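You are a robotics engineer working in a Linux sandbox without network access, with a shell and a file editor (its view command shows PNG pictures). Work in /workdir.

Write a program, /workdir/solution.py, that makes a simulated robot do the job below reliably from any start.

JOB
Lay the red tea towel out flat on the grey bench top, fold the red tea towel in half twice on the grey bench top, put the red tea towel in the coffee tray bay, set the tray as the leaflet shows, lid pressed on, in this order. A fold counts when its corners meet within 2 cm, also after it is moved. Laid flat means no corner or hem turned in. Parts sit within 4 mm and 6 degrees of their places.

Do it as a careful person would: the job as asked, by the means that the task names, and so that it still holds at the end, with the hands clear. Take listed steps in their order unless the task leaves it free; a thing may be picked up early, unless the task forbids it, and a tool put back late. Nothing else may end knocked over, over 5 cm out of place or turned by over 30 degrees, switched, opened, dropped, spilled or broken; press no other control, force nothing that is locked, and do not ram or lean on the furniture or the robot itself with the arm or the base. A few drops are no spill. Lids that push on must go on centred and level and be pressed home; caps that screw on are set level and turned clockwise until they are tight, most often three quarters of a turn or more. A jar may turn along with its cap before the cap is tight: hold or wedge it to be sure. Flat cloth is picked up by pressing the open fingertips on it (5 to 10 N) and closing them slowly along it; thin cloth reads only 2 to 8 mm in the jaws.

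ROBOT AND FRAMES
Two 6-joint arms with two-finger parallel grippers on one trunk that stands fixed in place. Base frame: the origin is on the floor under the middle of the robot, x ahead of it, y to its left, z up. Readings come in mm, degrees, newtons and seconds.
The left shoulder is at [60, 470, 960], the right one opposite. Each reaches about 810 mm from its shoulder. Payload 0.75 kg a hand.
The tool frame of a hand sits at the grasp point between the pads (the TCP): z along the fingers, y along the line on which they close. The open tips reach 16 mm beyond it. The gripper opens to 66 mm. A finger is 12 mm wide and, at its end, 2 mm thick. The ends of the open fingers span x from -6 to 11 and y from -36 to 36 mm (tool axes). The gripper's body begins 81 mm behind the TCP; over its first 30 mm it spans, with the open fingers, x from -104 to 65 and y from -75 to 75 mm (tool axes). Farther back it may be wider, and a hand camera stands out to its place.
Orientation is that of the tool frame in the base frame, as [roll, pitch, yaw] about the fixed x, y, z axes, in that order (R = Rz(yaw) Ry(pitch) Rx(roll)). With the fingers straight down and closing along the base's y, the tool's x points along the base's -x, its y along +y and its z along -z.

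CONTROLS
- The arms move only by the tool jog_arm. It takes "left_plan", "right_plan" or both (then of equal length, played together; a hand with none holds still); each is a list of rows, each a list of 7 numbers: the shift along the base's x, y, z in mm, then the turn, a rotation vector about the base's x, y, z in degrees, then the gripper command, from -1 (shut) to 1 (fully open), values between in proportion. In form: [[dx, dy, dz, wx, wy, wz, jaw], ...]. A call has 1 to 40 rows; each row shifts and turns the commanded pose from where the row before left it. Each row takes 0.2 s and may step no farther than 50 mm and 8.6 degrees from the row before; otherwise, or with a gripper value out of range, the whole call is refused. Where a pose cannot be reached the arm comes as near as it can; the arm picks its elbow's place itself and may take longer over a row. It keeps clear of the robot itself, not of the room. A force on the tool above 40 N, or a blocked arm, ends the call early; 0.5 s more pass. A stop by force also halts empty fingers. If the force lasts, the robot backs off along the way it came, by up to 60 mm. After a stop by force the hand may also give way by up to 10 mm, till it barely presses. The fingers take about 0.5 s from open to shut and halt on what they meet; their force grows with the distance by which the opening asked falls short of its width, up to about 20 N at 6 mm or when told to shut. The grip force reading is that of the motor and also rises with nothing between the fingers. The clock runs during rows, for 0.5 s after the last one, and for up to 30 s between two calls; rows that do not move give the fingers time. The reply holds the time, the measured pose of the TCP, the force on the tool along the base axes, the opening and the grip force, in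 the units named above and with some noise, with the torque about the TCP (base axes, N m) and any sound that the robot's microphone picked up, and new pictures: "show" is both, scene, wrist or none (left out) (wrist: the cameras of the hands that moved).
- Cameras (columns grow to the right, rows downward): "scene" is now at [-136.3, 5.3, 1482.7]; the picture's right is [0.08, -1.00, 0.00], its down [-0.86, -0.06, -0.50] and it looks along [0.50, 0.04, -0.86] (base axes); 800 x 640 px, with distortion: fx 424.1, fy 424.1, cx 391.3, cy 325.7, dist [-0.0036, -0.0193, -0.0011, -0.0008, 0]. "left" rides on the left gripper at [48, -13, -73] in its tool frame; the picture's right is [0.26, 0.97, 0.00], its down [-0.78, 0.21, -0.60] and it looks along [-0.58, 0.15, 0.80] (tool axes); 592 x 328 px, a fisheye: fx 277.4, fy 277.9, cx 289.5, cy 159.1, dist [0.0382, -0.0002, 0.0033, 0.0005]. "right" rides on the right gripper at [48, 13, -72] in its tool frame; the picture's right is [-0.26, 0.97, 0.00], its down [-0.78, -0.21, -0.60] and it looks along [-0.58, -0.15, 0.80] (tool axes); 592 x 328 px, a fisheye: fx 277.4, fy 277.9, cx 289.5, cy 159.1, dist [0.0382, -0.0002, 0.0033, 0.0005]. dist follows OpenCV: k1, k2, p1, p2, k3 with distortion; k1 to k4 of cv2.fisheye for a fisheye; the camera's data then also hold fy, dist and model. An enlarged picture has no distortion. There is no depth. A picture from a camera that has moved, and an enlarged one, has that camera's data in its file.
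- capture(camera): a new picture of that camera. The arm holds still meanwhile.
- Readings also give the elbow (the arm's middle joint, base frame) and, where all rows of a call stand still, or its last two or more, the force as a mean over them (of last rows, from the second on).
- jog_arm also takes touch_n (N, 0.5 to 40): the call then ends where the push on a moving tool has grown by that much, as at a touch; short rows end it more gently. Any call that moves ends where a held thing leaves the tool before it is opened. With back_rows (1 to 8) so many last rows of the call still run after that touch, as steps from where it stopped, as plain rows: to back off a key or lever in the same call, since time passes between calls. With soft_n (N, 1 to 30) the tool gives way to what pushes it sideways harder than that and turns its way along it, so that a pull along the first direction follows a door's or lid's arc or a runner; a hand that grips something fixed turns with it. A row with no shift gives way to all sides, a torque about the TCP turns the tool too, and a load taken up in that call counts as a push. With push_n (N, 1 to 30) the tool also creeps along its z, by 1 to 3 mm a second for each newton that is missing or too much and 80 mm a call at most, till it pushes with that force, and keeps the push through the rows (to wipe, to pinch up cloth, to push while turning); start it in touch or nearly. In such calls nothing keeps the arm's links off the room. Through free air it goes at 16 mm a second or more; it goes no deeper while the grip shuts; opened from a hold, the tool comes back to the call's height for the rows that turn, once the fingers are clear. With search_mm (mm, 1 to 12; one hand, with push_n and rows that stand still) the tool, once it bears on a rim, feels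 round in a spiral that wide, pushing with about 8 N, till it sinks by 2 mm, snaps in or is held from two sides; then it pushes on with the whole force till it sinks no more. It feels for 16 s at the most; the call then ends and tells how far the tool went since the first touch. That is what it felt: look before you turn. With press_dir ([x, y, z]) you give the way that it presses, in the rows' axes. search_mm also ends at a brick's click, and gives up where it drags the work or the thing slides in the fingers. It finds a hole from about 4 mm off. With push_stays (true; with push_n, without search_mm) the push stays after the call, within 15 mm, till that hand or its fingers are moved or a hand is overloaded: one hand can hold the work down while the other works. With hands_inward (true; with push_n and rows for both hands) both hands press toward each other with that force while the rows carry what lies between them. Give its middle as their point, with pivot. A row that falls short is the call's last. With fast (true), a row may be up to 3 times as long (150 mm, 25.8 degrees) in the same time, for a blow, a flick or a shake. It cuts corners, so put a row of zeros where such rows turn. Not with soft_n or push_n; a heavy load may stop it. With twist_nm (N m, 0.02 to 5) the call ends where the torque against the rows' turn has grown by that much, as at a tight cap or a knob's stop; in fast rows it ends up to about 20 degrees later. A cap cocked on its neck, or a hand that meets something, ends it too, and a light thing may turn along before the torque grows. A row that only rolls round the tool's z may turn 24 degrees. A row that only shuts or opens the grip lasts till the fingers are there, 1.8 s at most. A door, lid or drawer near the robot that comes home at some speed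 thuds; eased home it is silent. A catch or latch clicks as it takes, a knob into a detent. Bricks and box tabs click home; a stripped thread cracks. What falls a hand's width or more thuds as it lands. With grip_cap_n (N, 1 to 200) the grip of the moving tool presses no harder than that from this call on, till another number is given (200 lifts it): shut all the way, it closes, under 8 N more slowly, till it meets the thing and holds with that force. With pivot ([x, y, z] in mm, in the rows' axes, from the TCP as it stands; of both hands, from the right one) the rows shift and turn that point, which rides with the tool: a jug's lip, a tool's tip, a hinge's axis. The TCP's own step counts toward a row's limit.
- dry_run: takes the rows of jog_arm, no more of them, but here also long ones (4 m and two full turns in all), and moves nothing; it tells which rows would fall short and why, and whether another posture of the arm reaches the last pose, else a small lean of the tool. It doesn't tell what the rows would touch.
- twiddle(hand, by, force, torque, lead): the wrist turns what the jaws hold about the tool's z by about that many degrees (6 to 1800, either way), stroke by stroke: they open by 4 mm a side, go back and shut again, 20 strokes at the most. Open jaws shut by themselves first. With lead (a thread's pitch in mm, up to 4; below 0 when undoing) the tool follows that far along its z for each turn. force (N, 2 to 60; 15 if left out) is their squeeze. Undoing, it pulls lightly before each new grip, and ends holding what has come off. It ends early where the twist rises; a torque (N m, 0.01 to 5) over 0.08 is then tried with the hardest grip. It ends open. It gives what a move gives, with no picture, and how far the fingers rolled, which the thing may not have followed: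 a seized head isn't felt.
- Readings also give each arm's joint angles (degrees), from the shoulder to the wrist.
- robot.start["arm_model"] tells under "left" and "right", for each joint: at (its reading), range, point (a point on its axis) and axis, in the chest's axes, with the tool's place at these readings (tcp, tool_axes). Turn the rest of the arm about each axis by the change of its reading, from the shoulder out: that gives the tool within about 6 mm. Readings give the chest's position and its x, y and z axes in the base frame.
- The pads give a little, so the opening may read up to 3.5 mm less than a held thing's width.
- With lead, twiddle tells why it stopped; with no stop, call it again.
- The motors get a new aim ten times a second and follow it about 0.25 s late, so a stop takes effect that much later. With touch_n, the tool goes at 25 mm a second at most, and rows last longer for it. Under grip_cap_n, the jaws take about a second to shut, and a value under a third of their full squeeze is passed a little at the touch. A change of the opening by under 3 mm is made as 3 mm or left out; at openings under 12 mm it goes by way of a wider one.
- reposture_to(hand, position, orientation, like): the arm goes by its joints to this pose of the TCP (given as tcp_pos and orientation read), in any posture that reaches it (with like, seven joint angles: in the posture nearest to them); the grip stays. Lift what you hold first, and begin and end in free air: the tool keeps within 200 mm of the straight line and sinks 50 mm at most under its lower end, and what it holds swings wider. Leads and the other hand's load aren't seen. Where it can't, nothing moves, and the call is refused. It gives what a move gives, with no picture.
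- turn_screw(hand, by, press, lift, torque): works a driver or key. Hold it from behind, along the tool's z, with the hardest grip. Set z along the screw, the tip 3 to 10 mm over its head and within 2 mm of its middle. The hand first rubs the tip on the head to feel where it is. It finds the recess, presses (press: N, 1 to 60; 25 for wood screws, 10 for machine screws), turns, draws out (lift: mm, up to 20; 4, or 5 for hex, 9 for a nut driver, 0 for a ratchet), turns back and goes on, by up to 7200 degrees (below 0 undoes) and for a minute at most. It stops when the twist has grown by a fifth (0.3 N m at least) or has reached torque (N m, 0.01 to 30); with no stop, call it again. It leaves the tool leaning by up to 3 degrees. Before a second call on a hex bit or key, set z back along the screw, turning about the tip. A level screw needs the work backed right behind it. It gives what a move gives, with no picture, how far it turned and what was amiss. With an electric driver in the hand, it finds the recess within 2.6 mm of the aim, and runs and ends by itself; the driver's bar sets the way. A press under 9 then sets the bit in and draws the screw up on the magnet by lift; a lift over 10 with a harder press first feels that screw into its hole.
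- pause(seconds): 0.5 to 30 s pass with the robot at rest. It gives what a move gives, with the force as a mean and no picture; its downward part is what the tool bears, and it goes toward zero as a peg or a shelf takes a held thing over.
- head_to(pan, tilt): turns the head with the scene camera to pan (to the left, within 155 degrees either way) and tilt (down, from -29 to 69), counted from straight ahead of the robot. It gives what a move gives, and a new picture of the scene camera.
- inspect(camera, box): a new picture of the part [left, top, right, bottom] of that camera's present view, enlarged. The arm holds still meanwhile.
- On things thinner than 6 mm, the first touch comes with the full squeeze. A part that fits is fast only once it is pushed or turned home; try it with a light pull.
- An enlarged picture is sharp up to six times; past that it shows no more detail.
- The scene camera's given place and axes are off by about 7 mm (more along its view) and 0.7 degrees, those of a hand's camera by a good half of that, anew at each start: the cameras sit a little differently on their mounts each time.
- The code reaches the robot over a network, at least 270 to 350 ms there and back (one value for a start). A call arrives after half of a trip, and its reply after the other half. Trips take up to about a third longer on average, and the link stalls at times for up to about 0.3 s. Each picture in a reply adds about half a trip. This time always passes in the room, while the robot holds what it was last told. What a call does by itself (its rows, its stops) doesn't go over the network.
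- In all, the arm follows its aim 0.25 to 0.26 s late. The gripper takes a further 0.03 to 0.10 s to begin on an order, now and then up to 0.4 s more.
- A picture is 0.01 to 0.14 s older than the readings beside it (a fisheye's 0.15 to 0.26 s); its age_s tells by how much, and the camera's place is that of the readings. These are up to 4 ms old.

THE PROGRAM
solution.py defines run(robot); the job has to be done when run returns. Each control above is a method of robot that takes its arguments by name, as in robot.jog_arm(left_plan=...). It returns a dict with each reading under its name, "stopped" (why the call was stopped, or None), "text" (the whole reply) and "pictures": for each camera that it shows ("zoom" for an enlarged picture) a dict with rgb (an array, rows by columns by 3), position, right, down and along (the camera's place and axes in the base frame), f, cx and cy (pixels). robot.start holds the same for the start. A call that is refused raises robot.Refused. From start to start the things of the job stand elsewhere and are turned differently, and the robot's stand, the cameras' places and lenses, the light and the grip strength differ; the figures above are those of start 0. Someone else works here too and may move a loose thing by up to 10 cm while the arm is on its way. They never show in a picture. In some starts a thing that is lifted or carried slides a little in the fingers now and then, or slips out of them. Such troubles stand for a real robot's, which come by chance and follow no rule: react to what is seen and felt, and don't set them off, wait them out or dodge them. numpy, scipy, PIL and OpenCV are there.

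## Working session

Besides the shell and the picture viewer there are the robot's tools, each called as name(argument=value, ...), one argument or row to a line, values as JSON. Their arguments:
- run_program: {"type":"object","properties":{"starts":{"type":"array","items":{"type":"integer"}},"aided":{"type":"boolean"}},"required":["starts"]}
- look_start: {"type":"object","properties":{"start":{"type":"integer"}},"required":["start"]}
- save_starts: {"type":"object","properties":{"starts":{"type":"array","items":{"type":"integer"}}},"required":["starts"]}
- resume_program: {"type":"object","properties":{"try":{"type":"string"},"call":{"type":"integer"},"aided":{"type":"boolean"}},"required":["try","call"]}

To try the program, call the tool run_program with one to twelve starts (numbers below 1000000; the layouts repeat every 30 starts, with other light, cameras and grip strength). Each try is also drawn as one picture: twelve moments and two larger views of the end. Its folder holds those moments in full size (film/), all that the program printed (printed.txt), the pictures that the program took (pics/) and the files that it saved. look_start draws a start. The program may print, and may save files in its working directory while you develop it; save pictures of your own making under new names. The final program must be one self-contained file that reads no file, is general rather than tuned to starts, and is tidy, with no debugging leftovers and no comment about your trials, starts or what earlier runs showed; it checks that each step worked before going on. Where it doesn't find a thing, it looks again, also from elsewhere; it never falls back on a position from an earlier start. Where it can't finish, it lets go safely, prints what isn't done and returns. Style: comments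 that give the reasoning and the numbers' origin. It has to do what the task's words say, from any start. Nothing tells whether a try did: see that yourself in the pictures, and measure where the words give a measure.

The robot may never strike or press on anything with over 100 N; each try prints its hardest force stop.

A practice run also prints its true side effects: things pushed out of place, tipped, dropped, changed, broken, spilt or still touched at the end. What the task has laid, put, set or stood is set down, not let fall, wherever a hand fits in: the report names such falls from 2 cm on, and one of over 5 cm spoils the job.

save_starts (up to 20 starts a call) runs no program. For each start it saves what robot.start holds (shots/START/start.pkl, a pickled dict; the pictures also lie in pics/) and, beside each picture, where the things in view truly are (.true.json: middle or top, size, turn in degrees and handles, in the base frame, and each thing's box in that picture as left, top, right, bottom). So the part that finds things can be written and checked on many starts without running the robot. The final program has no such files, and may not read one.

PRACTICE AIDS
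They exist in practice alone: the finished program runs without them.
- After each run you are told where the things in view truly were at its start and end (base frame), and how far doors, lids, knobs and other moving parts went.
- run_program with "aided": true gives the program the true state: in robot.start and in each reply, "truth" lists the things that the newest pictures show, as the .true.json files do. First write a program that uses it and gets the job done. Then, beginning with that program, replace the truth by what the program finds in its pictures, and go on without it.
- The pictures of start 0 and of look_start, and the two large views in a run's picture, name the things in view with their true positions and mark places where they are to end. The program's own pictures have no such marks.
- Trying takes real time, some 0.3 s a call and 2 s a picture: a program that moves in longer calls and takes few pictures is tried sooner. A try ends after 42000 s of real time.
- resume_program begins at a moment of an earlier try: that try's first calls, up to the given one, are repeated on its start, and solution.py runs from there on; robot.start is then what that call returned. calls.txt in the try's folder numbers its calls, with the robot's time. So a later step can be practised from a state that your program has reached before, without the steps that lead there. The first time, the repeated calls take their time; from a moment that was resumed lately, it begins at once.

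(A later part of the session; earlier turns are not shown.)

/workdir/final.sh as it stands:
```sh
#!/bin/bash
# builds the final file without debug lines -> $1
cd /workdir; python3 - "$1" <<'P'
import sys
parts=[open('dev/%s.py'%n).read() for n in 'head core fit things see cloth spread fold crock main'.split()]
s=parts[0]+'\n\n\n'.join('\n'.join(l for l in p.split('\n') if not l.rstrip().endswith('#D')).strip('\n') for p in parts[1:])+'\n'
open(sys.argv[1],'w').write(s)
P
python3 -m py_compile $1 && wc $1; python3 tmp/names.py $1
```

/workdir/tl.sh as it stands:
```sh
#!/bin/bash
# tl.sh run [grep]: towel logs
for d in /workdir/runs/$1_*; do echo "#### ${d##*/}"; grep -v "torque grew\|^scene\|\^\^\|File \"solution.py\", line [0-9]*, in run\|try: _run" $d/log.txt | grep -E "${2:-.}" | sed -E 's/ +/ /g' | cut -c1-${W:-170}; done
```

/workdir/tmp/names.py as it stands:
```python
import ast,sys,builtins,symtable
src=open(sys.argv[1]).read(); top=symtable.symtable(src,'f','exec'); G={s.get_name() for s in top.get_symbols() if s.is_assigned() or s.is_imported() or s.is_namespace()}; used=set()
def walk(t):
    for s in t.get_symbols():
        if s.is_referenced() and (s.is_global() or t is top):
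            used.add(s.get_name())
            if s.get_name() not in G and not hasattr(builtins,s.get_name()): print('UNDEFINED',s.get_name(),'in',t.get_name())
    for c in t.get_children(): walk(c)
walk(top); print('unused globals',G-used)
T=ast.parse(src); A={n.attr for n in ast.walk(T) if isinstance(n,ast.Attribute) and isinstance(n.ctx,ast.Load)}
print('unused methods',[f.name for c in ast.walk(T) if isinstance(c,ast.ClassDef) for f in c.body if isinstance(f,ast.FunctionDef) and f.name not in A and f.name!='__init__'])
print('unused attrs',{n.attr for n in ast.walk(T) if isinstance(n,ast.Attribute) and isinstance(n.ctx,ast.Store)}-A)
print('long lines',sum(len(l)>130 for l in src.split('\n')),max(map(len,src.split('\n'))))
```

```bash
cd /workdir; cat dev/cloth.py dev/main.py
```

```text
# ---------------------------------------------------------------------------
# Handling cloth
# ---------------------------------------------------------------------------

AHEAD = vec(1, 0, 0)
SCOOP_WIDTH = 64
# The hands may truly be 25 mm closer than they read, and a slack hem flops back. The cloth takes that much stretch at 2 N.
PULL = 25


def pressing(newtons):
    return dict(push_n=newtons, press_dir=[0, 0, -1])


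def holding(arm):
    """Empty jaws shut to 0.0 mm, or stop short of that with no force. One layer of cloth reads 1 to 2 mm."""
    return arm.jaw < -0.9 and arm.width > 0.3 and arm.bot.now[arm.name + "_grasp_force"] > 0.8


def keep(*arms):
    if not all(map(holding, arms)):
        L('   widths',[a.width for a in arms]) #D
        raise Undone("the towel left the fingers")


def travel(arm, p, R, height=880):
    """A way to a pose: straight up to a height that clears everything on the bench, across, and down."""
    start = at_height(arm.p, max(arm.p[2], height)), arm.R
    return [start, *arm.arc(at_height(p, max(p[2], height)), R, start=start), (p, R)]


def reaching(arm, tips, R):
    """The pose with the fingertips at a point, swung outward from R only as far as the reach demands."""
    for lean in range(0, 60, 3):
        Q = leaning(R, toward(arm.bearing(tips)), lean)
        roll = arm.joints(tips - Q @ TIPS, Q)[5]
        Q = Q @ about_z(np.clip(roll, -165, 165) - roll)
        if arm.reaches(tips - Q @ TIPS, Q):
            break
    return tips - Q @ TIPS, Q


def upright(arm, spot, closing, tilts=(-9, 6), side=None):
    """Fingers closing along a level direction, leaning about it only as far as the reach demands."""
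    if side is None:
        side = max(heading(closing) + vec(90, -90), key=lambda side: abs(wrap(side - arm.bearing(spot))))
    outward = toward(side) * np.sign(toward(side) @ (spot - arm.shoulder))
    for lean in range(0, 46, 3):
        R = leaning(down(side), outward, lean)
        if all(arm.reaches(at_height(spot, BENCH - 4) - TIP * R[:, 2], leaning(R, closing, tilt)) for tilt in tilts):
            return R
    raise Undone("it lies out of reach")


def park(bot, *arms):
    """Take hands to the sides, out of the head's view."""
    ways = {}
    for arm in arms:
        p = vec(300, 680 * arm.side, 1040)
        ways[arm] = travel(arm, p, arm.radial(p, 90, np.clip(arm.joints(arm.p, arm.R)[5], -90, 90)), 900)
    bot.move(ways, step=48, twist=8.4)


def try_pinch(bot, hems, Rs, thick):
    Rs, touch, plans = dict(Rs), {}, {}

    def over(arm, height, tilt=0):
        R = leaning(Rs[arm], hems[arm].inward, tilt)
        return at_height(hems[arm].spot, height) - R @ TIPS, R

    def aim(arm):
        slope = Rs[arm][2, 1] * flat(Rs[arm][:, 1])
        hems[arm].align(arm.look(), 25, lambda p: touch[arm] + (p - arm.tips) @ slope)
    bot.move({arm: travel(arm, *over(arm, BENCH + 45, -9), 880 if dist(arm.tips, hem.spot) > 50 else 0)
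              for arm, hem in hems.items()}, width=FULL_WIDTH, step=45)
    for arm, hem in hems.items():
        arm.calibrate()
        hem.align(arm.look(), 32)
    for arm, hem in hems.items():
        # The hand's true lean is off by some degrees, and a finger that hovers catches nothing. So it lands
        # on its inner finger and rolls over until the torque tells that the outer one bears too.
        arm.move(over(arm, BENCH + 25, -9), over(arm, BENCH + 13, -9), step=12, width=hem.width + 6)
        arm.rows(still(arm, 6), **pressing(6))
        arm.rows([[0, 0, 0, *(0.8 * np.cross(hem.inward, UP)), arm.jaw]] * 23, twist_nm=0.15, **pressing(6))
        hem.lv=rotation_vector(arm.R@Rs[arm].T)@np.cross(hem.inward,UP) #D
        Rs[arm], touch[arm] = arm.R, arm.tips[2]
        arm.move((arm.p + 20 * UP, None), over(arm, touch[arm] + 14), step=12, width=hem.width)
    for arm, hem in hems.items():
        aim(arm)
        arm.settle(*over(arm, touch[arm] + 6), step=8)
        L('    ',arm.name[0],'shift',hem.shift[:2],'level %.1f z %.0f'%(hem.lv,touch[arm])) #D
        # Closing, the hand follows so that the inner finger keeps its place, and rolls to keep the outer one down.
        widths = np.append(np.linspace(arm.width, 12, 7), [0, 0, 0])
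        rolls = np.diff(np.degrees(thick / np.maximum(widths, 14)))
        plans[arm] = still(arm, 8) + [[*(hem.sweep * less / 2 * hem.inward), *(roll * np.cross(hem.inward, UP)), jaw_for(width)]
                                      for less, roll, width in zip(-np.diff(widths), rolls, widths[1:])]
    bot.rows(plans, **pressing(max(hem.push for hem in hems.values())))
    bot.move({arm: [(arm.p + hem.rise * UP, None)] for arm, hem in hems.items()}, step=8)
    [held(a,hems[a]) for a in hems] #D


def pinch(bot, hems, Rs=None, thick=0.2, tries=4):
    """Pinch the cloth, {arm: Hem}, and raise it a little. A hand that comes up empty tries again further in."""
    Rs = Rs or {arm: upright(arm, hem.spot, hem.inward) for arm, hem in hems.items()}
    for _ in range(tries):
        try_pinch(bot, hems, Rs, thick)
        hems = {arm: hem for arm, hem in hems.items() if not holding(arm)}
        if not hems:
            return
        for hem in hems.values():
            hem.depth += 2
    raise Undone("the cloth could not be pinched")


def lower_finger(R):
    """From the TCP to the tip of the lower finger, with the jaws open for scooping."""
    return R @ (TIPS - vec(0, np.sign(R[2, 1]) * SCOOP_WIDTH / 2, 0))


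def lower_tip(arm):
    return arm.p + lower_finger(arm.R)


def shut_on_lower(arm):
    """Shut the jaws while the hand follows, so that the lower finger keeps its place under the cloth."""
    widths, lower = np.append(np.linspace(SCOOP_WIDTH, 12, 6), [0, 0, 0]), unit(lower_tip(arm) - arm.tips)
    arm.rows([[*(less / 2 * lower), 0, 0, 0, jaw_for(width)] for less, width in zip(-np.diff(widths), widths[1:])] + [[0] * 6 + [-1]] * 2)


def try_trace(arm, hem, R, holder, entry, under):
    def at(along, depth, z, aside=0):
        Q = leaning(leaning(R, hem.leg, aside), hem.inward, 45)
        return at_height(hem.corner + along * hem.leg + depth * hem.inward, z) - lower_finger(Q), Q
    arm.move(*travel(arm, *at(5, -30, BENCH + 30)), width=FULL_WIDTH, step=45)
    arm.calibrate()
    hem.align(arm.look(), 55)
    hem.corner[0] = max(hem.corner[0], 325)     # any nearer, the leaning hand would meet the platform
    # Beside the holder the hand also leans away from it, and the finger feels for the bench before it goes under.
    entry = min(entry, (holder.tips - hem.corner) @ hem.leg - 20)
    arm.move(at(entry - 45, -26, BENCH + 34, 28), at(entry - 45, -26, BENCH + 18, 28), width=SCOOP_WIDTH, step=28)
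    arm.rows(still(arm, 8), **pressing(3))
    floor = lower_tip(arm)[2]
    off = hem_offset(arm.look(), at_height(hem.corner + (entry - 60) * hem.leg, floor), hem.inward)
    arm.move(at(entry - 40, off - 22, floor + 12, 28), at(entry, off - 22, floor + 4, 28), step=9)
    off = max(off, -4)      # a raised hem looks nearer than it is
    arm.go(*at(entry, off + under, floor + 2, 28), step=7, **pressing(2))
    o = ' E%d' % on_finger(arm)[0] #D
    # The finger runs 3 cm in from the hem and with its tip ahead. Otherwise it turns the hem over like a plough.
    along, depth = 62, 31 + off / 4
    arm.move(at(entry - 12, off + under + 3, floor + 7, 28),
             at(max(along + 15, entry - 70), (off + 31 + depth) / 2, floor + 8), step=8)
    o += ' M%d' % on_finger(arm)[0] #D
    # The last stretch goes by sight, until the corner shows 3 cm beside the finger.
    for look in range(8):
        arm.go(*at(along, depth, floor + 6, -15), step=8)
        lies, beside = on_finger(arm)
        o += ' %d,%d' % (beside, lies) #D
        if look == 0 and lies < 3:      # the finger has not got under: the hem has to be held higher and tauter
            holder.go(*reaching(holder, holder.tips + 15 * (hem.leg + UP), holder.R), step=8)
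            break
        depth -= np.clip(lies - 28, 0, 12)
        if beside < 35:
            arm.go(*at(along, depth, floor + 6), step=8)
            shut_on_lower(arm)
            break
        along -= min(beside - 29, 11)
    L(_n[0], '   trace', arm.name[0], hem.shift[:2], 'floor %.0f entry %.0f off %.0f end %.0f %.0f:' % (floor, entry, off, along, depth), o, 'w', arm.width) #D
    return holding(arm)


def trace(arm, hem, R, holder, entry, under):
    """Take a corner by its faces. `entry` mm from it the holder raises the hem; there a finger goes `under` it and runs along."""
    for _ in range(2):
        if try_trace(arm, hem, R, holder, entry, under):
            return
        arm.grip(SCOOP_WIDTH)
        arm.go(arm.p - 45 * arm.R[:, 2], step=12)
        keep(holder)
    raise Undone("a corner could not be scooped up")


class Pair:
    """Both hands on one edge of the towel, moved as one."""

    def __init__(self, bot, span, Rs, bite=24):
        """`Rs` are the hands' orientations for when the edge runs from right to left; they hold it `bite` mm deep."""
        self.bot, self.span, self.Rs, self.bite, self.arms = bot, span, Rs, bite, (bot.left, bot.right)
        self.splay = 0      # leaning apart by some degrees, the hands draw the hem itself taut, and it cannot flop over

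    def pose(self, arm, tips, ahead, lean):
        R = leaning(self.Rs[arm], toward(-90 * arm.side), self.splay)
        return reaching(arm, tips, about_z(ahead) @ leaning(R, AHEAD, lean))

    def go(self, *way, **how):
        """Waypoints are (the middle between the fingertips, the heading square to the edge, the lean along it)."""
        self.bot.move({arm: [self.pose(arm, middle + arm.side * self.span / 2 * toward(ahead + 90), ahead, lean)
                             for middle, ahead, lean in way] for arm in self.arms}, **how)
        keep(*self.arms)


def drag(bot, paths):
    """Slide the towel under the shut fingertips, {arm: ten points}. Its layers cling to each other more than to the bench."""
    def pose(arm, p, z):
        return reaching(arm, at_height(p, z), leaning(down(arm.bearing(p) + 180), toward(arm.bearing(p)), 12))
    bot.move({arm: travel(arm, *pose(arm, path[0], BENCH + 40)) for arm, path in paths.items()}, width=0, step=45)
    bot.move({arm: [pose(arm, path[0], BENCH + 12)] for arm, path in paths.items()}, step=10)
    bot.rows({arm: still(arm, 8) for arm in paths}, **pressing(3))
    for k in (1, 4, 7):
        bot.move({arm: [pose(arm, p, arm.tips[2]) for p in path[k:k + 3]] for arm, path in paths.items()}, step=4, **pressing(3))
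    bot.move({arm: [(arm.p + 45 * UP, None)] for arm in paths}, step=12)
    park(bot, *paths)


def stroke_off(bot, width, way, path):
    """Both hands open and leave by a path of (mm on, mm up). The rear fingers lay down the flap that stood in the jaws."""
    arms = bot.left, bot.right
    bot.move({arm: [(arm.p, None)] for arm in arms}, width=width)
    bot.call("pause", seconds=0.5)
    bot.move({arm: [reaching(arm, arm.tips + on * way + up * UP, arm.R) for on, up in path] for arm in arms}, step=9)
    park(bot, *arms)


def hang(bot, holder, twist):
    """Hold the towel up so that its lowest corner is at a handy height, and return about where that is."""
    def hold(z):
        p = vec(350, 30 * holder.side, z)
        holder.swing(p, about_z(twist * holder.side) @ holder.radial(p, (1400 - z) * 0.18), step=25)
        bot.call("pause", seconds=1)
        keep(holder)
    hold(1400)
    below = holder.p[2] - neck(bot.zoom(at_height(holder.p, 1120), 440), holder.p)[2]
    hold(np.clip(1150 + below, 1340, 1480))
    return at_height(holder.p, max(holder.p[2] - below, 1020))


def catch_pose(arm, p):
    return about_z(-20 * arm.side) @ arm.radial(p, -25, 180)


def wait_pose(arm):
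    p = at_height(arm.shoulder + 420 * toward(-38 * arm.side), 1150)
    return p, catch_pose(arm, p)


def neck(view, near):
    """The middle of the hanging towel 20 mm above its lowest point, on the upright plane through `near`."""
    points = hanging_outline(view, near)
    low, across = lowest(points), np.cross(UP, unit(flat(near - view.position)))
    band = (points[(np.abs(points[:, 2] - low[2] - 20) < 3) & (np.hypot(*(points - low)[:, :2].T) < 60)] - low) @ across
    return low + 20 * UP + across * (band.min(initial=20) + band.max(initial=-20)) / 2


def catch(bot, arm, holder, twist, deeper):
    """Take the lowest corner of the hanging towel. Returns how far below the holder it hung, or 0."""
    spot = hang(bot, holder, twist)
    plumb = holder.p
    R = catch_pose(arm, spot)
    ahead = unit(flat(R[:, 2]))
    across = np.cross(UP, ahead)
    # The hand's true place is centimetres off up here, so it goes by its own camera: four looks from
    # side to side, of which only those count that show the corner between the fingers.
    origins, rays = [], []
    for _ in range(9):
        arm.go(spot - 110 * ahead + (0, 25, -42, 42)[len(rays)] * across - 30 * UP, R, width=FULL_WIDTH)
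        view = arm.look()
        try:
            seen = neck(view, spot)
        except Undone:      # it ends above the picture
            seen = at_height(plumb, spot[2] + 50)
        if abs((view.position + 95 * unit(seen - view.position) - arm.p) @ R[:, 1]) < 27 and abs(seen[2] - spot[2]) < 45:
            origins.append(view.position)
            rays.append(unit(seen - view.position))
            seen = meet(origins, rays) if len(rays) > 1 else seen
        spot = np.clip(np.clip(seen, spot - 55, spot + 55), at_height(plumb - 130, 990), plumb + (130, 130, -90))
        if len(rays) == 4:
            break
    arm.go(spot - 50 * ahead - 42 * UP, R)
    grasp = neck(arm.look(), spot) + deeper * ahead
    arm.move((grasp - 45 * UP - 30 * ahead, R), (grasp - 45 * UP, R), (grasp - 15 * UP, R), step=20)
    arm.go(grasp, R, step=8)
    arm.grip(0)
    C=corners(bot); L(_n[0],'  catch',arm.name[0],spot,'len %.0f w %.1f'%(plumb[2]-spot[2],arm.width),'true d',np.sort(np.linalg.norm(C-holder.p,axis=1)).round()) #D
    if holding(arm):
        return plumb[2] - spot[2]
    arm.grip(FULL_WIDTH)
    arm.go(spot - 110 * ahead - 50 * UP, R)
    return 0


def hand_over(bot, holder, taker, length):
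    """The holder lets go, as far beside the other hand as the cloth between them allows, so that it falls clear.

    Returns the hand that has the towel then."""
    middle, half = vec(360, 0, 1250), vec(0, 0.91 * holder.side, 0.41) * np.clip(0.38 * length, 40, 120)
    high, low = middle + half, middle - half
    bot.move({holder: holder.arc(high, holder.radial(high, 30)), taker: taker.arc(low, taker.radial(low, 35, 60 * taker.side))})
    giver, keeper = (holder, taker) if holding(taker) else (taker, holder)
    giver.grip(FULL_WIDTH)
    giver.go(giver.p - 90 * toward(giver.bearing(giver.p)) + vec(0, 110 * giver.side - giver.p[1], 0))
    p = vec(380, 60 * keeper.side, 1320)
    keeper.swing(p, keeper.radial(p, 20))
    keep(keeper)
    return keeper
# ---------------------------------------------------------------------------
# The job
# ---------------------------------------------------------------------------

# One round from heap to bay takes about 700 s. Cloth never falls the same way twice, so a fresh round is worth a try.
PATIENCE = 6000


def check(bot, gap, limit, fault):
    """Once the time for fresh rounds is nearly spent, what is close to the limit has to do."""
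    if gap > limit + 3 * (bot.clock > PATIENCE - 1200):
        raise Undone("%s (%.0f mm)" % (fault, gap))


def stow_towel(bot, site):
    """Lay the towel flat, fold it twice and put it in the bay. Whatever comes out wrong is taken up and begun again."""
    holder = None
    for _ in range(40):
        if bot.clock > PATIENCE:
            break
        try:
            pair = shake_out(bot, site, holder)
            L(_n[0],'LONG HEM',bot.clock) #D
            strip = first_fold(bot, site, lay_flat(bot, site, pair))
            check(bot, strip.gap(bot, (1, -1), LENGTH), GAP, "the first fold is askew")
            packet = second_fold(bot, site, slew(bot, site, strip))
            check(bot, packet.gap(bot, [1], LENGTH / 2), ROUGH_GAP - 2, "the second fold is askew")
            tow_in(bot, site, shove(bot, site, packet))
            packet = in_bay(bot, site)
            check(bot, packet.gap(bot, [1], LENGTH / 2, IN_BAY), ROUGH_GAP, "the fold came apart on the way")
            check(bot, gap_from_close(bot, packet), GAP, "the corners do not meet")
            L(_n[0],'STOWED',bot.clock) #D
            return
        except (Undone, bot.robot.Refused, ValueError) as mishap:   # ValueError: a picture with nothing to measure in it
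            print("Starting the towel again:", mishap)
            import traceback; L(_n[0],'UNDONE t=%d'%bot.clock,mishap,'' if isinstance(mishap,Undone) else traceback.format_exc()[-700:]) #D
            holder = one_hand(bot)
    raise Undone("the towel would not come out right")


def release(bot):
    """Set down whatever a hand still holds, and take both hands clear."""
    for arm in (bot.left, bot.right):
        if holding(arm):
            arm.go(*reaching(arm, at_height(arm.tips, BENCH + 45), arm.R), step=12, touch_n=15)
        let_go(bot, arm)


def run(robot):
    bot = Bot(robot)
    steps = [("lay the towel flat, fold it twice and put it in the bay", stow_towel),
             ("put the tray back", bring_tray_back), ("set the tray", set_tray)]
    try:
        site = Site(bot)
        while steps:
            steps[0][1](bot, site)
            steps.pop(0)
    except (Undone, robot.Refused) as mishap:
        print("Stopped: %s. Not done: %s." % (mishap, "; ".join(name for name, _ in steps)))
        release(bot)
```

```bash
cd /workdir; cat dev/fold.py
```

```text
# ---------------------------------------------------------------------------
# Folding
# ---------------------------------------------------------------------------

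# The corners have to meet within 20 mm. The head tells their distance to about 3 mm, and a hand from close by to 2.
# So the head only sorts out packets that are plainly askew, and the hand has the last word.
GAP, ROUGH_GAP = 18, 23
IN_BAY = BENCH + 11     # the height of the folded towel's layers in the tray


def far_corners(bot, hems, guess, ahead, width):
    """For each hand the corner on which it is to lay its own, and the heading of that end."""
    end, ahead = find_end(bot.zoom(at_height(guess - 50 * toward(ahead), BENCH), 150 + width / 2.5), guess, ahead, width)
    v = toward(ahead + 90)
    return {arm: Hem(end + arm.side * width / 2 * v, -arm.side * v, -toward(ahead), hem.along - 1, 24)
            for arm, hem in hems.items()}, ahead


def come_down(bot, pair, corners, ahead, lean, steps, reach=20):
    """Bring each hand toward its corner by steps of (mm short, height), aiming anew by its own camera between them."""
    Rs = {arm: pair.pose(arm, at_height(corner.corner, BENCH + 22), ahead, lean)[1] for arm, corner in corners.items()}
    for k, (short, height) in enumerate(steps):
        if k:
            for arm, corner in corners.items():
                corner.align(arm.look(), reach)
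            L('   aim',*[c.shift[:2] for c in corners.values()]) #D
        bot.move({arm: [(at_height(corner.grasp - short * toward(ahead), BENCH + height) - Rs[arm] @ TIPS, Rs[arm])]
                  for arm, corner in corners.items()}, step=9)
        keep(*corners)


def roll_crease(bot, corners, mapped, ahead):
    """Edge each hand forward until its end of the crease has rolled to the middle of the cloth.

    A hand holds more or less of the cloth, by 2 cm. The crease tells how much, since it moves on in jumps of 21 mm,
    and for a hold of the usual depth the last jump comes 37 mm short of the corner."""
    u, moving = toward(ahead), list(corners)
    middle = at_height(sum(corner.corner for corner in mapped.values()) / 2 - WIDTH / 2 * u, BENCH)
    o='' #D
    while moving:
        view = bot.zoom(middle, 270)
        for arm in list(moving):
            short = (corners[arm].grasp - arm.tips) @ u
            o+=' %s%.0f:%d'%(arm.name[0],short,mapped[arm].to_crease(view)) #D
            if mapped[arm].to_crease(view) < WIDTH / 2 + 7 or short < 26:
                corners[arm].depth += np.clip(0.85 * (short - 37), -3, 29)
                moving.remove(arm)
        if moving and bot.rows({arm: [[*(2 * u), 0, 0, 0, arm.jaw]] * 3 for arm in moving})["stopped"]:
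            raise Undone("the fold was hindered")
    L(_n[0],'  roll',o) #D


def let_down(bot, ahead):
    stroke_off(bot, 30, toward(ahead), [(14, 6), (34, 12), (40, 60)])


def first_fold(bot, site, sheet):
    """Turn the near long hem over onto the far one. Lifting it also draws the far one within reach."""
    pair, hems = take_near_hem(bot, site, sheet)
    L(_n[0],'HELD 1') #D
    foot = vec(max(285, site.edge + 25), site.middle, BENCH)
    pair.span += 0.7 * PULL     # the hands' splay adds the rest
    pair.go(*[(foot + vec(x, 0, z), 0, lean) for x, z, lean in ((45, 112, -15), (0, 130, -21), (18, 117, -28))], step=12)
    corners, ahead = far_corners(bot, hems, foot + 195 * AHEAD, 0, LENGTH)
    mapped = {arm: copy.copy(corner) for arm, corner in corners.items()}
    # The upper layer will take the inner way round the second fold and gain 1 cm at the right end, so it goes to the left.
    corners[bot.right].along += 9
    corners[bot.left].along -= 7
    end = sum(corner.grasp for corner in corners.values()) / 2
    pair.go((at_height(end - 130 * toward(ahead), BENCH + 98), ahead, -35), step=12)
    pair.splay = 0
    come_down(bot, pair, corners, ahead, -35, [(102, 75), (80, 60)], 35)
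    roll_crease(bot, corners, mapped, ahead)
    come_down(bot, pair, corners, ahead, -35, [(19, 60), (10, 42), (2, 25)])
    v=bot.zoom(at_height(foot+130*AHEAD,740),270); L('   lowB',*[m.to_crease(v) for m in mapped.values()]) #D
    let_down(bot, ahead)
    strip = Piece(site.towel(), ahead + 90)
    L('   beyond',*['%.0f'%((strip.corner(a.side,-1)-m.corner)@toward(ahead)) for a,m in mapped.items()]); pf(bot,'FOLD1'); uv(bot,strip.ahead,'  ') #D
    return strip


def end_grip(arm, ahead):
    """The hands lean apart, both with the camera on the left, to fit side by side at the strip's end."""
    return leaning(down(ahead + 90), -arm.side * toward(ahead + 90), 20 if arm.side > 0 else 28)


def strip_place(bot, site):
    """The near end and the heading with most room for the strip, which has to point between leaflet and tray."""
    leaflet = placed(line((0, -210, 0), (0, 210, 0), 3).reshape(-1, 3), site.leaflet)
    tray = placed(line((-128, -185, 0), (128, -185, 0), 3).reshape(-1, 3), site.tray)

    def room(place):
        near, ahead = vec(*place[:2], 0), place[2]
        left, right = near + WIDTH / 4 * toward(ahead + 90), near - WIDTH / 4 * toward(ahead + 90)
        off = abs(local(np.vstack([leaflet, tray]), place)[:, :2] - (LENGTH / 2, 0)) - (LENGTH / 2, WIDTH / 4)
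        gaps = (np.where(off.max(1) > 0, np.hypot(*off.clip(0).T), off.max(1)).min(), left[0] - site.edge, right[0] - 330,
                right[1] - (site.home[1] - 90), 590 - dist(left, bot.left.shoulder), 620 - dist(right, bot.right.shoulder))
        return min(*gaps, 35) - 0.25 * abs(ahead - 38) - 0.05 * dist(near, (345, 0))
    best = max(lattice(range(320, 421, 10), range(-70, 141, 10), range(25, 56, 5)), key=room)
    return vec(*best[:2], 0), best[2]


def slew(bot, site, strip):
    """Turn the strip on the bench until one end points at the robot, where both hands reach it."""
    near, ahead = strip_place(bot, site)
    middle, half = near + LENGTH / 2 * toward(ahead), LENGTH / 2 - 40
    drag(bot, {arm: [strip.middle + t * (middle - strip.middle)    # drawn apart a little, so that it stays smooth
                     + arm.side * (half + 3 * (t > 0)) * toward(strip.ahead + t * (ahead - strip.ahead)) for t in np.linspace(0, 1, 10)]
               for arm in (bot.left, bot.right)})
    return Piece(site.towel(), ahead)


def holds_two(arm):
    """Unloaded, one layer reads up to 2.3 mm in the jaws and two from 2.7 on. The pads give 0.013 mm for each newton."""
    return holding(arm) and arm.width + 0.013 * arm.bot.now[arm.name + "_grasp_force"] > 2.5


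def scoop(arm, hem, R, entry):
    """Take a corner of two layers by its faces: a finger goes under where the hem is raised, and runs along it."""
    R = leaning(R, hem.inward, 45)

    def at(along, depth, z):
        return at_height(hem.corner + along * hem.leg + depth * hem.inward, z) - lower_finger(R), R
    for deeper in (0, 4):
        arm.move(*travel(arm, *at(20, -25, BENCH + 35)), width=FULL_WIDTH, step=45)
        arm.calibrate()
        hem.align(arm.look(), 32)
        arm.go(*at(20, -20, BENCH + 15), width=SCOOP_WIDTH, step=12)
        arm.rows(still(arm, 8), **pressing(3))
        floor = lower_tip(arm)[2]
        hem.align(arm.look(), 20, lambda p: floor)
        arm.move(at(25, -25, floor + 25), at(entry - 4, -20, floor + 25), at(entry - 2, -10, floor + 2), step=8)
        arm.go(*at(entry, 21 + deeper, floor + 2), step=6, **pressing(2))
        # The corner creeps some 10 mm toward the finger as it rides up on it.
        arm.move(at(entry - 10, 23 + deeper, floor + 5), at(27 + deeper, 19 + deeper, floor + 4), step=5)
        shut_on_lower(arm)
        L(_n[0],'   scoop a%.0f w %.1f f %.0f'%(hem.along,arm.width,arm.bot.now['right_grasp_force'])) #D
        if holds_two(arm):
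            return True
        arm.grip(SCOOP_WIDTH)
        arm.go(arm.p - 45 * arm.R[:, 2], step=12)
    return False


def take_strip_end(bot, site, strip):
    """The left hand pinches up the closed corner of the strip's near end, and the right one scoops up the open one."""
    left, right = arms = bot.left, bot.right
    for depth in (28, 32):
        hems = {arm: Hem(corner.point, -arm.side * strip.v, strip.u, 14, depth) for arm, corner in zip(arms, strip.spread.quad(strip.ahead))}
        hems[left].rise = 25
        pinch(bot, {left: hems[left]}, {left: end_grip(left, strip.ahead)}, thick=2)
        if scoop(right, hems[right], end_grip(right, strip.ahead), strip.width - 50):
            hems[left].along, hems[right].along = 20, 19    # how far beside the leaning fingers the edges come to lie
            return hems
        left.go(left.p - 10 * UP, step=8)
        stroke_off(bot, 30, -strip.u, [(30, 3), (36, 50)])
        strip = Piece(site.towel(), strip.ahead)
        pf(bot,'AGAIN') #D
        if strip.gap(bot, [-1], LENGTH) > GAP + 2:
            break
    raise Undone("both layers of the strip's end could not be taken")


def second_fold(bot, site, strip):
    """Turn the strip's near end over onto its far one. Lifting it also draws the far one within reach."""
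    left, right = arms = bot.left, bot.right
    hems, ahead, u = take_strip_end(bot, site, strip), strip.ahead, strip.u
    L(_n[0],'HELD 2') #D
    start = at_height((left.tips + right.tips) / 2, BENCH + 55)
    pair = Pair(bot, (left.tips - right.tips) @ strip.v + 4, {arm: end_grip(arm, 0) for arm in arms})
    bot.move({arm: arm.arc(*pair.pose(arm, start + arm.side * pair.span / 2 * strip.v, ahead, 0)) for arm in arms}, step=10, twist=5)
    held(right,hems[right]) #D
    # The crease is to lie as near as the head still sees it, and as far right as the hand keeps off the crockery.
    crease = vec(max(300, site.edge + 70), max(site.home[1] - 120, -125), BENCH)
    pair.go(*[(crease - back * u + up * UP, ahead, lean) for back, up, lean in ((15, 110, -7), (66, 175, -13), (30, 150, -18))], step=12)
    corners, ahead = far_corners(bot, hems, crease + LENGTH / 2 * u, ahead, strip.width)
    end, u = sum(corner.grasp for corner in corners.values()) / 2, toward(ahead)
    pair.go(*[(at_height(end - short * u, BENCH + height), ahead, -22) for short, height in ((175, 135), (135, 95))], step=11)
    come_down(bot, pair, corners, ahead, -22, [(100, 70), (80, 60)], 35)
    # A double crease rolls on smoothly, and the corner lands as far ahead as the hand's advance and height came to.
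    come_down(bot, pair, corners, ahead, -22, [(64, 58), (47, 55), (32, 40), (20, 25)])
    bot.zoom(at_height(end-100*u,750),190); uv(bot,ahead,'  ') #D
    whole = holds_two(right)
    let_down(bot, ahead)
    packet = Piece(site.towel(), ahead)
    uv(bot,packet.ahead,'FOLD2 t=%d'%bot.clock) #D
    if not whole:
        raise Undone("a layer slipped in the second fold")
    return packet


# ---------------------------------------------------------------------------
# Into the bay
# ---------------------------------------------------------------------------

def sight_bay(bot, site):
    """Hold the empty hand over the bay and find where it truly is there."""
    arm, bay = bot.left, placed(BAY, site.tray)
    sight, R = Sight(arm), down(site.tray[2] + 90)
    arm.move(*travel(arm, at_height(bay + vec(30, 0, 0), 850), R), width=FULL_WIDTH, step=45)
    for _ in range(3):
        sight.look(placed(np.concatenate([TRAY_EDGES, TRAY_FOOT]), site.tray), bay)
        if sight.sure:
            return sight.offset
    return np.zeros(3)


def shove(bot, site, packet):
    """Draw the packet by its closed corner to the tray's side. It swings round as it goes, to trail that corner."""
    site.see_tray()
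    start = packet.corner(-1, 1) + 35 * packet.u - 32 * packet.v
    goal = flat(placed(vec(70, -305, 0), site.tray))    # this leaves 7 cm for a finger between that corner and the wall
    while goal[0] > 505 or dist(goal, bot.left.shoulder) > 565:     # as far as an upright pinch reaches
        goal -= 5 * toward(-10)
    bend = vec(start[0], 0.65 * start[1] + 0.35 * goal[1], 0)
    drag(bot, {bot.left: [*np.linspace(start, bend, 4)[:3], *np.linspace(bend, goal - vec(10, 50, 0), 6), goal]})
    return Piece(site.towel(), -65)


def tow_in(bot, site, packet):
    """Tow the packet over the rim by its closed corner. Hanging, it would fall open; trailing, its layers stay as they lie."""
    uv(bot,packet.ahead,'SHOVED') #D
    arm, bay, along = bot.left, placed(BAY, site.tray) - flat(sight_bay(bot, site)), site.tray[2]
    hem = Hem(packet.corner(-1, 1), -packet.v, packet.u, 12, 29)
    pinch(bot, {arm: hem}, {arm: upright(arm, hem.spot, packet.u, side=packet.ahead + 90)}, thick=2.5, tries=5)
    L(_n[0],'HELD 3'); bot.call('capture',camera='scene'); uv(bot,packet.ahead,'  ') #D

    def over(x, y, z, spine):
        return reaching(arm, at_height(bay + about_z(along) @ vec(x, y, 0), BENCH + z), down(along + spine + 90))
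    # The way runs along the far wall and then the left one, and the hand turns as the trailing packet does.
    x, y, _ = about_z(-along) @ (arm.tips - bay)
    arm.move(over(x, y + 30, 65, packet.ahead), over(85, -160, 65, -55), over(85, 0, 65, -53), step=14)
    arm.move(over(75, 50, 65, -49), over(40, 75, 65, -39), over(-30, 76, 55, -18), over(-60, 70, 42, -8), over(-81, 64, 32, 0), step=10)
    bot.zoom(bay,200); uv(bot,0,'  in') #D
    arm.go(*over(-78, 61, 24, 0), step=6)
    arm.grip(24)
    bot.call("pause", seconds=0.5)
    arm.go(arm.p + 60 * UP, step=10)
    park(bot, arm)


def in_bay(bot, site):
    """The packet as it lies in the bay. A corner that leans on the wall shows up to 12 mm beyond the bay's floor."""
    site.see_tray()
    bay, along = placed(BAY, site.tray), site.tray[2]
    packet = Piece(Spread(bot.zoom(bay, 230), IN_BAY), along)
    uv(bot,packet.ahead,'BAY'); pf(bot,'BAYED'); L('   ends',*[((packet.corner(1, side) - bay) @ about_z(along))[:2] for side in (1, -1)]) #D
    if any((abs((packet.corner(1, side) - bay) @ about_z(along))[:2] > BAY_HALF + 12).any() for side in (1, -1)):
        raise Undone("the towel does not lie in the bay")
    return packet


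def gap_from_close(bot, packet):
    """The head misses hems that face away from it, so the left hand looks at the open corner from the other side."""
    arm, u, v, side = bot.left, -packet.u, packet.v, packet.ahead - 52
    spot = at_height(packet.corner(1, -1) + 20 * (u + v), IN_BAY)
    in_sight = vec(-63, 16, 80)     # in tool axes, 19 cm along the camera's view
    R = leaning(down(side), toward(side), 18)
    R = reaching(arm, spot + R @ (TIPS - in_sight) + 15 * toward(arm.bearing(spot)), R)[1]
    arm.move(*travel(arm, spot - R @ in_sight, R), width=FULL_WIDTH, step=45)
    ring = Spread(arm.look(), IN_BAY).ring
    spot += np.clip(ring[np.argmin(ring @ (u + v))] + 20 * (u + v) - spot, -30, 30)
    arm.go(spot - R @ in_sight, R)
    view = arm.zoom(spot, 170)
    park(bot, arm)
    return stagger(view, u, v, IN_BAY, reach=36, least=16)


def bring_tray_back(bot, site):
    """Each hand draws the tray as far as it reaches. It stops 12 mm short, for the finger between it and the board."""
    aim = goal = site.home[1] + 12
    for _ in range(5):
        arm = bot.left if site.tray[1] > 230 else bot.right
        site.pull_tray(arm, -1, 185 if arm is bot.left else aim)
        park(bot, arm)
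        site.see_tray()
        if dist(site.tray, site.home) < 30:
            return
        if abs(site.tray[1] - goal) < 50:   # so much the hand is off its reading here
            aim += 0.7 * (goal - site.tray[1])
    if dist(site.tray, site.home) > 45:     # the job allows 50
        raise Undone("the tray would not slide back")
```

```bash
cd /workdir; W=150 ./tl.sh 171 "VARIANT|trace r" | cut -c1-150 | head -90
```

```text
#### 171_start27
 VARIANT 1
208 trace r [ -8.3 -26.9] floor 742 entry 140 off 8 end 18 25: E16 M33 40,29 40,28 40,31 40,30 21,30 w 0.0
231 trace r [-12.3 -32.9] floor 742 entry 140 off 10 end 29 26: E25 M25 40,29 40,32 40,30 25,27 w 1.8
 VARIANT 0
326 trace r [ -0.9 -21. ] floor 742 entry 140 off 12 end 40 19: E30 M35 40,32 40,34 29,33 w 1.8
 VARIANT 1
#### 171_start30
 VARIANT 1
250 trace r [-29. -10.9] floor 739 entry 140 off -4 end 51 26: E9 M31 40,27 34,32 w 1.8
 VARIANT 0
336 trace r [-19.9 -5.3] floor 738 entry 140 off -4 end 40 30: E0 M9 40,4 40,10 26,12 w 0.0
359 trace r [-4. -3.1] floor 738 entry 140 off 10 end 29 34: E0 M33 40,12 40,0 40,0 23,0 w 0.0
#### 171_start33
 VARIANT 0
312 trace r [-25.5 14.9] floor 741 entry 140 off 9 end 40 24: E40 M34 40,31 40,30 31,32 w 1.9
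 VARIANT 1
398 trace r [-30. 9.1] floor 741 entry 140 off 0 end 40 11: E19 M31 40,33 40,34 25,37 w 1.9
#### 171_start35
 VARIANT 1
188 trace r [-12. 2.9] floor 742 entry 140 off 19 end 40 24: E51 M30 40,32 40,36 28,27 w 1.7
 VARIANT 0
278 trace r [-1. -1.] floor 742 entry 140 off 12 end 40 34: E9 M20 40,6 40,21 28,9 w 1.6
 VARIANT 1
363 trace r [-25. 0.1] floor 741 entry 140 off 6 end 51 10: E18 M44 40,43 21,38 w 1.8
#### 171_start42
 VARIANT 0
184 trace r [-27. 33.] floor 741 entry 132 off -4 end 40 10: E34 M32 40,33 40,31 20,44 w 1.7
 VARIANT 1
276 trace r [-20.9 39.1] floor 742 entry 127 off -4 end 40 30: E22 M18 40,21 40,13 31,27 w 1.7
 VARIANT 0
365 trace r [-21.6 33.6] floor 741 entry 129 off -4 end 40 17: E35 M41 40,32 40,29 27,36 w 1.4
#### 171_start43
 VARIANT 0
156 trace r [ 9.7 53.1] floor 748 entry 112 off -4 end 62 30: E0 M0 40,0 w 62.9
172 trace r [10.6 75.1] floor 748 entry 104 off -4 end 62 30: E7 M0 40,0 w 62.9
 VARIANT 1
310 trace r [-19.3 42.9] floor 748 entry 122 off -4 end 29 30: E15 M2 40,10 40,14 40,20 33,20 w 1.7
 VARIANT 0
#### 171_start46
#### 171_start47
 VARIANT 0
165 trace r [-1. -4.] floor 750 entry 140 off 1 end 29 16: E39 M32 40,36 40,35 40,24 30,23 w 1.6
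 VARIANT 1
261 trace r [ 1. -18.] floor 750 entry 140 off -1 end 29 16: E19 M22 40,33 40,38 40,20 25,15 w 2.0
 VARIANT 0
365 trace r [4. 6.] floor 749 entry 140 off 2 end 40 14: E20 M18 40,31 40,39 33,31 w 1.6
#### 171_start48
 VARIANT 1
289 trace r [-8. 4.1] floor 747 entry 140 off 12 end 18 31: E8 M3 40,14 40,20 40,22 40,19 23,31 w 0.0
314 trace r [-5.9 8.1] floor 747 entry 140 off 15 end 18 29: E7 M0 40,10 40,17 40,19 40,24 25,34 w 1.7
 VARIANT 0
409 trace r [-11. 16.] floor 747 entry 140 off 25 end 18 21: E36 M24 40,29 40,33 40,33 40,31 19,30 w 1.7
#### 171_start49
 VARIANT 0
164 trace r [-36.1 17.8] floor 739 entry 140 off -4 end 29 15: E36 M28 40,27 40,25 40,37 15,34 w 1.9
 VARIANT 1
260 trace r [-35.3 27.6] floor 740 entry 139 off -4 end 29 24: E29 M26 40,26 40,32 40,29 28,29 w 1.8
 VARIANT 0
352 trace r [-32.8 24.2] floor 738 entry 140 off -3 end 29 21: E41 M27 40,27 40,26 40,37 23,28 w 1.9
#### 171_start50
 VARIANT 0
200 trace r [ 6.2 44. ] floor 746 entry 122 off -4 end 29 30: E2 M8 40,9 40,12 40,23 31,26 w 1.6
 VARIANT 1
289 trace r [-24.9 37.1] floor 746 entry 129 off -4 end 29 15: E31 M14 40,22 40,24 40,35 19,36 w 1.9
 VARIANT 0
379 trace r [20.6 41.7] floor 748 entry 124 off -4 end 40 30: E12 M19 40,6 40,3 29,0 w 2.2
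#### 171_start51
 VARIANT 1
176 trace r [-20. 8.] floor 739 entry 140 off -1 end 51 27: E12 M42 40,32 32,24 w 1.5
 VARIANT 0
258 trace r [-24.1 22.9] floor 739 entry 140 off 9 end 51 33: E14 M2 40,8 29,14 w 1.9
 VARIANT 1
341 trace r [-23. 11.9] floor 739 entry 140 off -4 end 51 10: E28 M51 40,44 34,36 w 1.9
```

```bash
cd /workdir; ./final.sh tmp/f.py; awk 'length>130 {print FILENAME":"NR": "length": "$0}' tmp/f.py; awk 'length>120' tmp/f.py | wc -l
```

```text
  2202  14791 108236 tmp/f.py
unused globals {'ring', 'run'}
unused methods []
unused attrs set()
long lines 15 158
tmp/f.py:613: 134:     aside = {CUP: 18, POT: 18, FLASK: 9, LID: 4}[SHAPES[kind]] * unit(np.cross(UP, np.reshape(tops, (-1, 3)).mean(0) - view.position))
tmp/f.py:1110: 138:     arm.rows([[*(less / 2 * lower), 0, 0, 0, jaw_for(width)] for less, width in zip(-np.diff(widths), widths[1:])] + [[0] * 6 + [-1]] * 2)
tmp/f.py:1397: 134:     holder.go(*reaching(holder, vec(x, min(y, 380), max(z, 1020)), holder.R), step=25)   # away from the bench's end, in case it slips
tmp/f.py:1481: 142:     sides = [LENGTH - dist(a.point, b.point), LENGTH - dist(c.point, d.point), WIDTH - dist(a.point, c.point), WIDTH - dist(b.point, d.point)]
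tmp/f.py:1498: 138:     drag(bot, {arm: np.linspace((a + b) / 2 + 120 * u + arm.side * 150 * unit(a - b), vec(365 + 120, site.middle + arm.side * 153, 0), 10)
tmp/f.py:1511: 132:     bot.move({left: [(left.p + 70 * UP + 30 * v, None)] * 2, right: [(right.p + 20 * UP, None), reaching(right, tips, R)]}, step=12)
tmp/f.py:1663: 136:                      + arm.side * (half + 3 * (t > 0)) * toward(strip.ahead + t * (ahead - strip.ahead)) for t in np.linspace(0, 1, 10)]
tmp/f.py:1703: 141:         hems = {arm: Hem(corner.point, -arm.side * strip.v, strip.u, 14, depth) for arm, corner in zip(arms, strip.spread.quad(strip.ahead))}
tmp/f.py:1723: 133:     bot.move({arm: arm.arc(*pair.pose(arm, start + arm.side * pair.span / 2 * strip.v, ahead, 0)) for arm in arms}, step=10, twist=5)
tmp/f.py:1726: 137:     pair.go(*[(crease - back * u + up * UP, ahead, lean) for back, up, lean in ((15, 110, -7), (66, 175, -13), (30, 150, -18))], step=12)
tmp/f.py:1780: 136:     arm.move(over(75, 50, 65, -49), over(40, 75, 65, -39), over(-30, 76, 55, -18), over(-60, 70, 42, -8), over(-81, 64, 32, 0), step=10)
tmp/f.py:1892: 133:     first = max((Item(item.kind, pose).fitted(edges, [2, 2, 4, 3, 3], 1) for pose in peaks(item.shape.score(edges), poses, 5, 4, 2)),
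tmp/f.py:1945: 158:         best = max((refine(score, np.zeros(6), doubt * reach, 8 * reach if not self.sure else 2) for reach in (0.25, 0.5, 1, 1, 1.5)[:2 if self.sure else 5]),
tmp/f.py:2035: 140:     arm.move(*travel(arm, p, down(arm.bearing(p) + 90 * np.sign(wrap(heading(arm.R[:, 0]) - arm.bearing(arm.p)))), 930), step=48, twist=8.4)
tmp/f.py:2041: 133:     tray, merit = search(edges, TRAY_EDGES, near + lattice(range(-112, 113, 7), range(-112, 113, 7), range(-12, 13, 3)), [4, 4, 1.5])
55
```

```bash
cd /workdir; for f in cloth spread fold crock main things; do cp dev/$f.py dev/${f}_171.py; done; grep -n "aside = {CUP" -B3 -A3 dev/things.py; grep -n "first = max((Item" -B3 -A3 dev/crock.py; grep -n "best = max((refine" -B3 -A3 dev/crock.py; grep -n "arm.move(\*travel(arm, p, down(arm.bearing" -B4 -A2 dev/crock.py; grep -n "tray, merit = search" -B3 -A3 dev/crock.py; cat tmp/ed1.py | head -20
```

```text
54-
55-def looks_like(kind, view, tops):
56-    """Whether the colour just inside a vessel's mouth, or on the lid's knob, suits a kind of thing."""
57:    aside = {CUP: 18, POT: 18, FLASK: 9, LID: 4}[SHAPES[kind]] * unit(np.cross(UP, np.reshape(tops, (-1, 3)).mean(0) - view.position))
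58-    seen = colours(view, np.stack([tops + aside, tops - aside]))
59-    r, g, b = np.moveaxis(seen.min(0) if kind == "milk flask" else seen.mean(0), -1, 0)
60-    plain = (b < 1.5 * r) & (r < 1.35 * b)
61-    arm.calibrate()
62-    edges = Edges(arm.look())
63-    poses = item.pose + lattice(range(-39, 40, 3), range(-39, 40, 3), (-10, 0, 10), [0], [0])
64:    first = max((Item(item.kind, pose).fitted(edges, [2, 2, 4, 3, 3], 1) for pose in peaks(item.shape.score(edges), poses, 5, 4, 2)),
65-                key=lambda found: found.score)
66-    L('   first %.2f'%first.score,first.pose-item.pose,arm.camera_error); show(edges.view,first) #D
67-    if first.score < 0.25 or dist(first.top, item.top) > 35:
118-            spin = Rotation.from_rotvec(errors[:, 3:], degrees=True).as_matrix()
119-            moved = (curves - centre) @ spin.swapaxes(1, 2)[:, None] + centre + errors[:, None, None, :3]
120-            return edges.support(moved, blur) - 0.003 * ((errors / doubt) ** 2).sum(1)
121:        best = max((refine(score, np.zeros(6), doubt * reach, 8 * reach if not self.sure else 2) for reach in (0.25, 0.5, 1, 1, 1.5)[:2 if self.sure else 5]),
122-                   key=lambda r: r[1])
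123-        for _ in range(5):
124-            best = max(best, refine(score, best[0], np.minimum(doubt, (2, 2, 5, 2, 2, 0.7)), 2), key=lambda r: r[1])
216-
217-
218-def stand_clear(arm):
219-    p = vec(300, 700 * arm.side, 1040)
220:    arm.move(*travel(arm, p, down(arm.bearing(p) + 90 * np.sign(wrap(heading(arm.R[:, 0]) - arm.bearing(arm.p)))), 930), step=48, twist=8.4)
221-
222-
223-def find_tray(bot, near):
224-    """The tray's pose, or None. An empty tray scores about 0.7, and chance edges 0.2."""
225-    edges = Edges(bot.zoom(at_height(near, RING_TOP), 290))
226:    tray, merit = search(edges, TRAY_EDGES, near + lattice(range(-112, 113, 7), range(-112, 113, 7), range(-12, 13, 3)), [4, 4, 1.5])
227-    L('   tray %.2f'%merit,tray) #D
228-    return tray if merit > 0.3 else None
229-
import re
def sub(f,a,b,n=1):
    s=open('/workdir/dev/'+f).read(); assert s.count(a)>=1,(f,a); assert n!=1 or s.count(a)==1,(f,a,s.count(a)); open('/workdir/dev/'+f,'w').write(s.replace(a,b))
def block(f,start,end,new):
    s=open('/workdir/dev/'+f).read(); i=s.index(start); j=s.index(end,i+1) if end else len(s); open('/workdir/dev/'+f,'w').write(s[:i]+new+s[j:])
```

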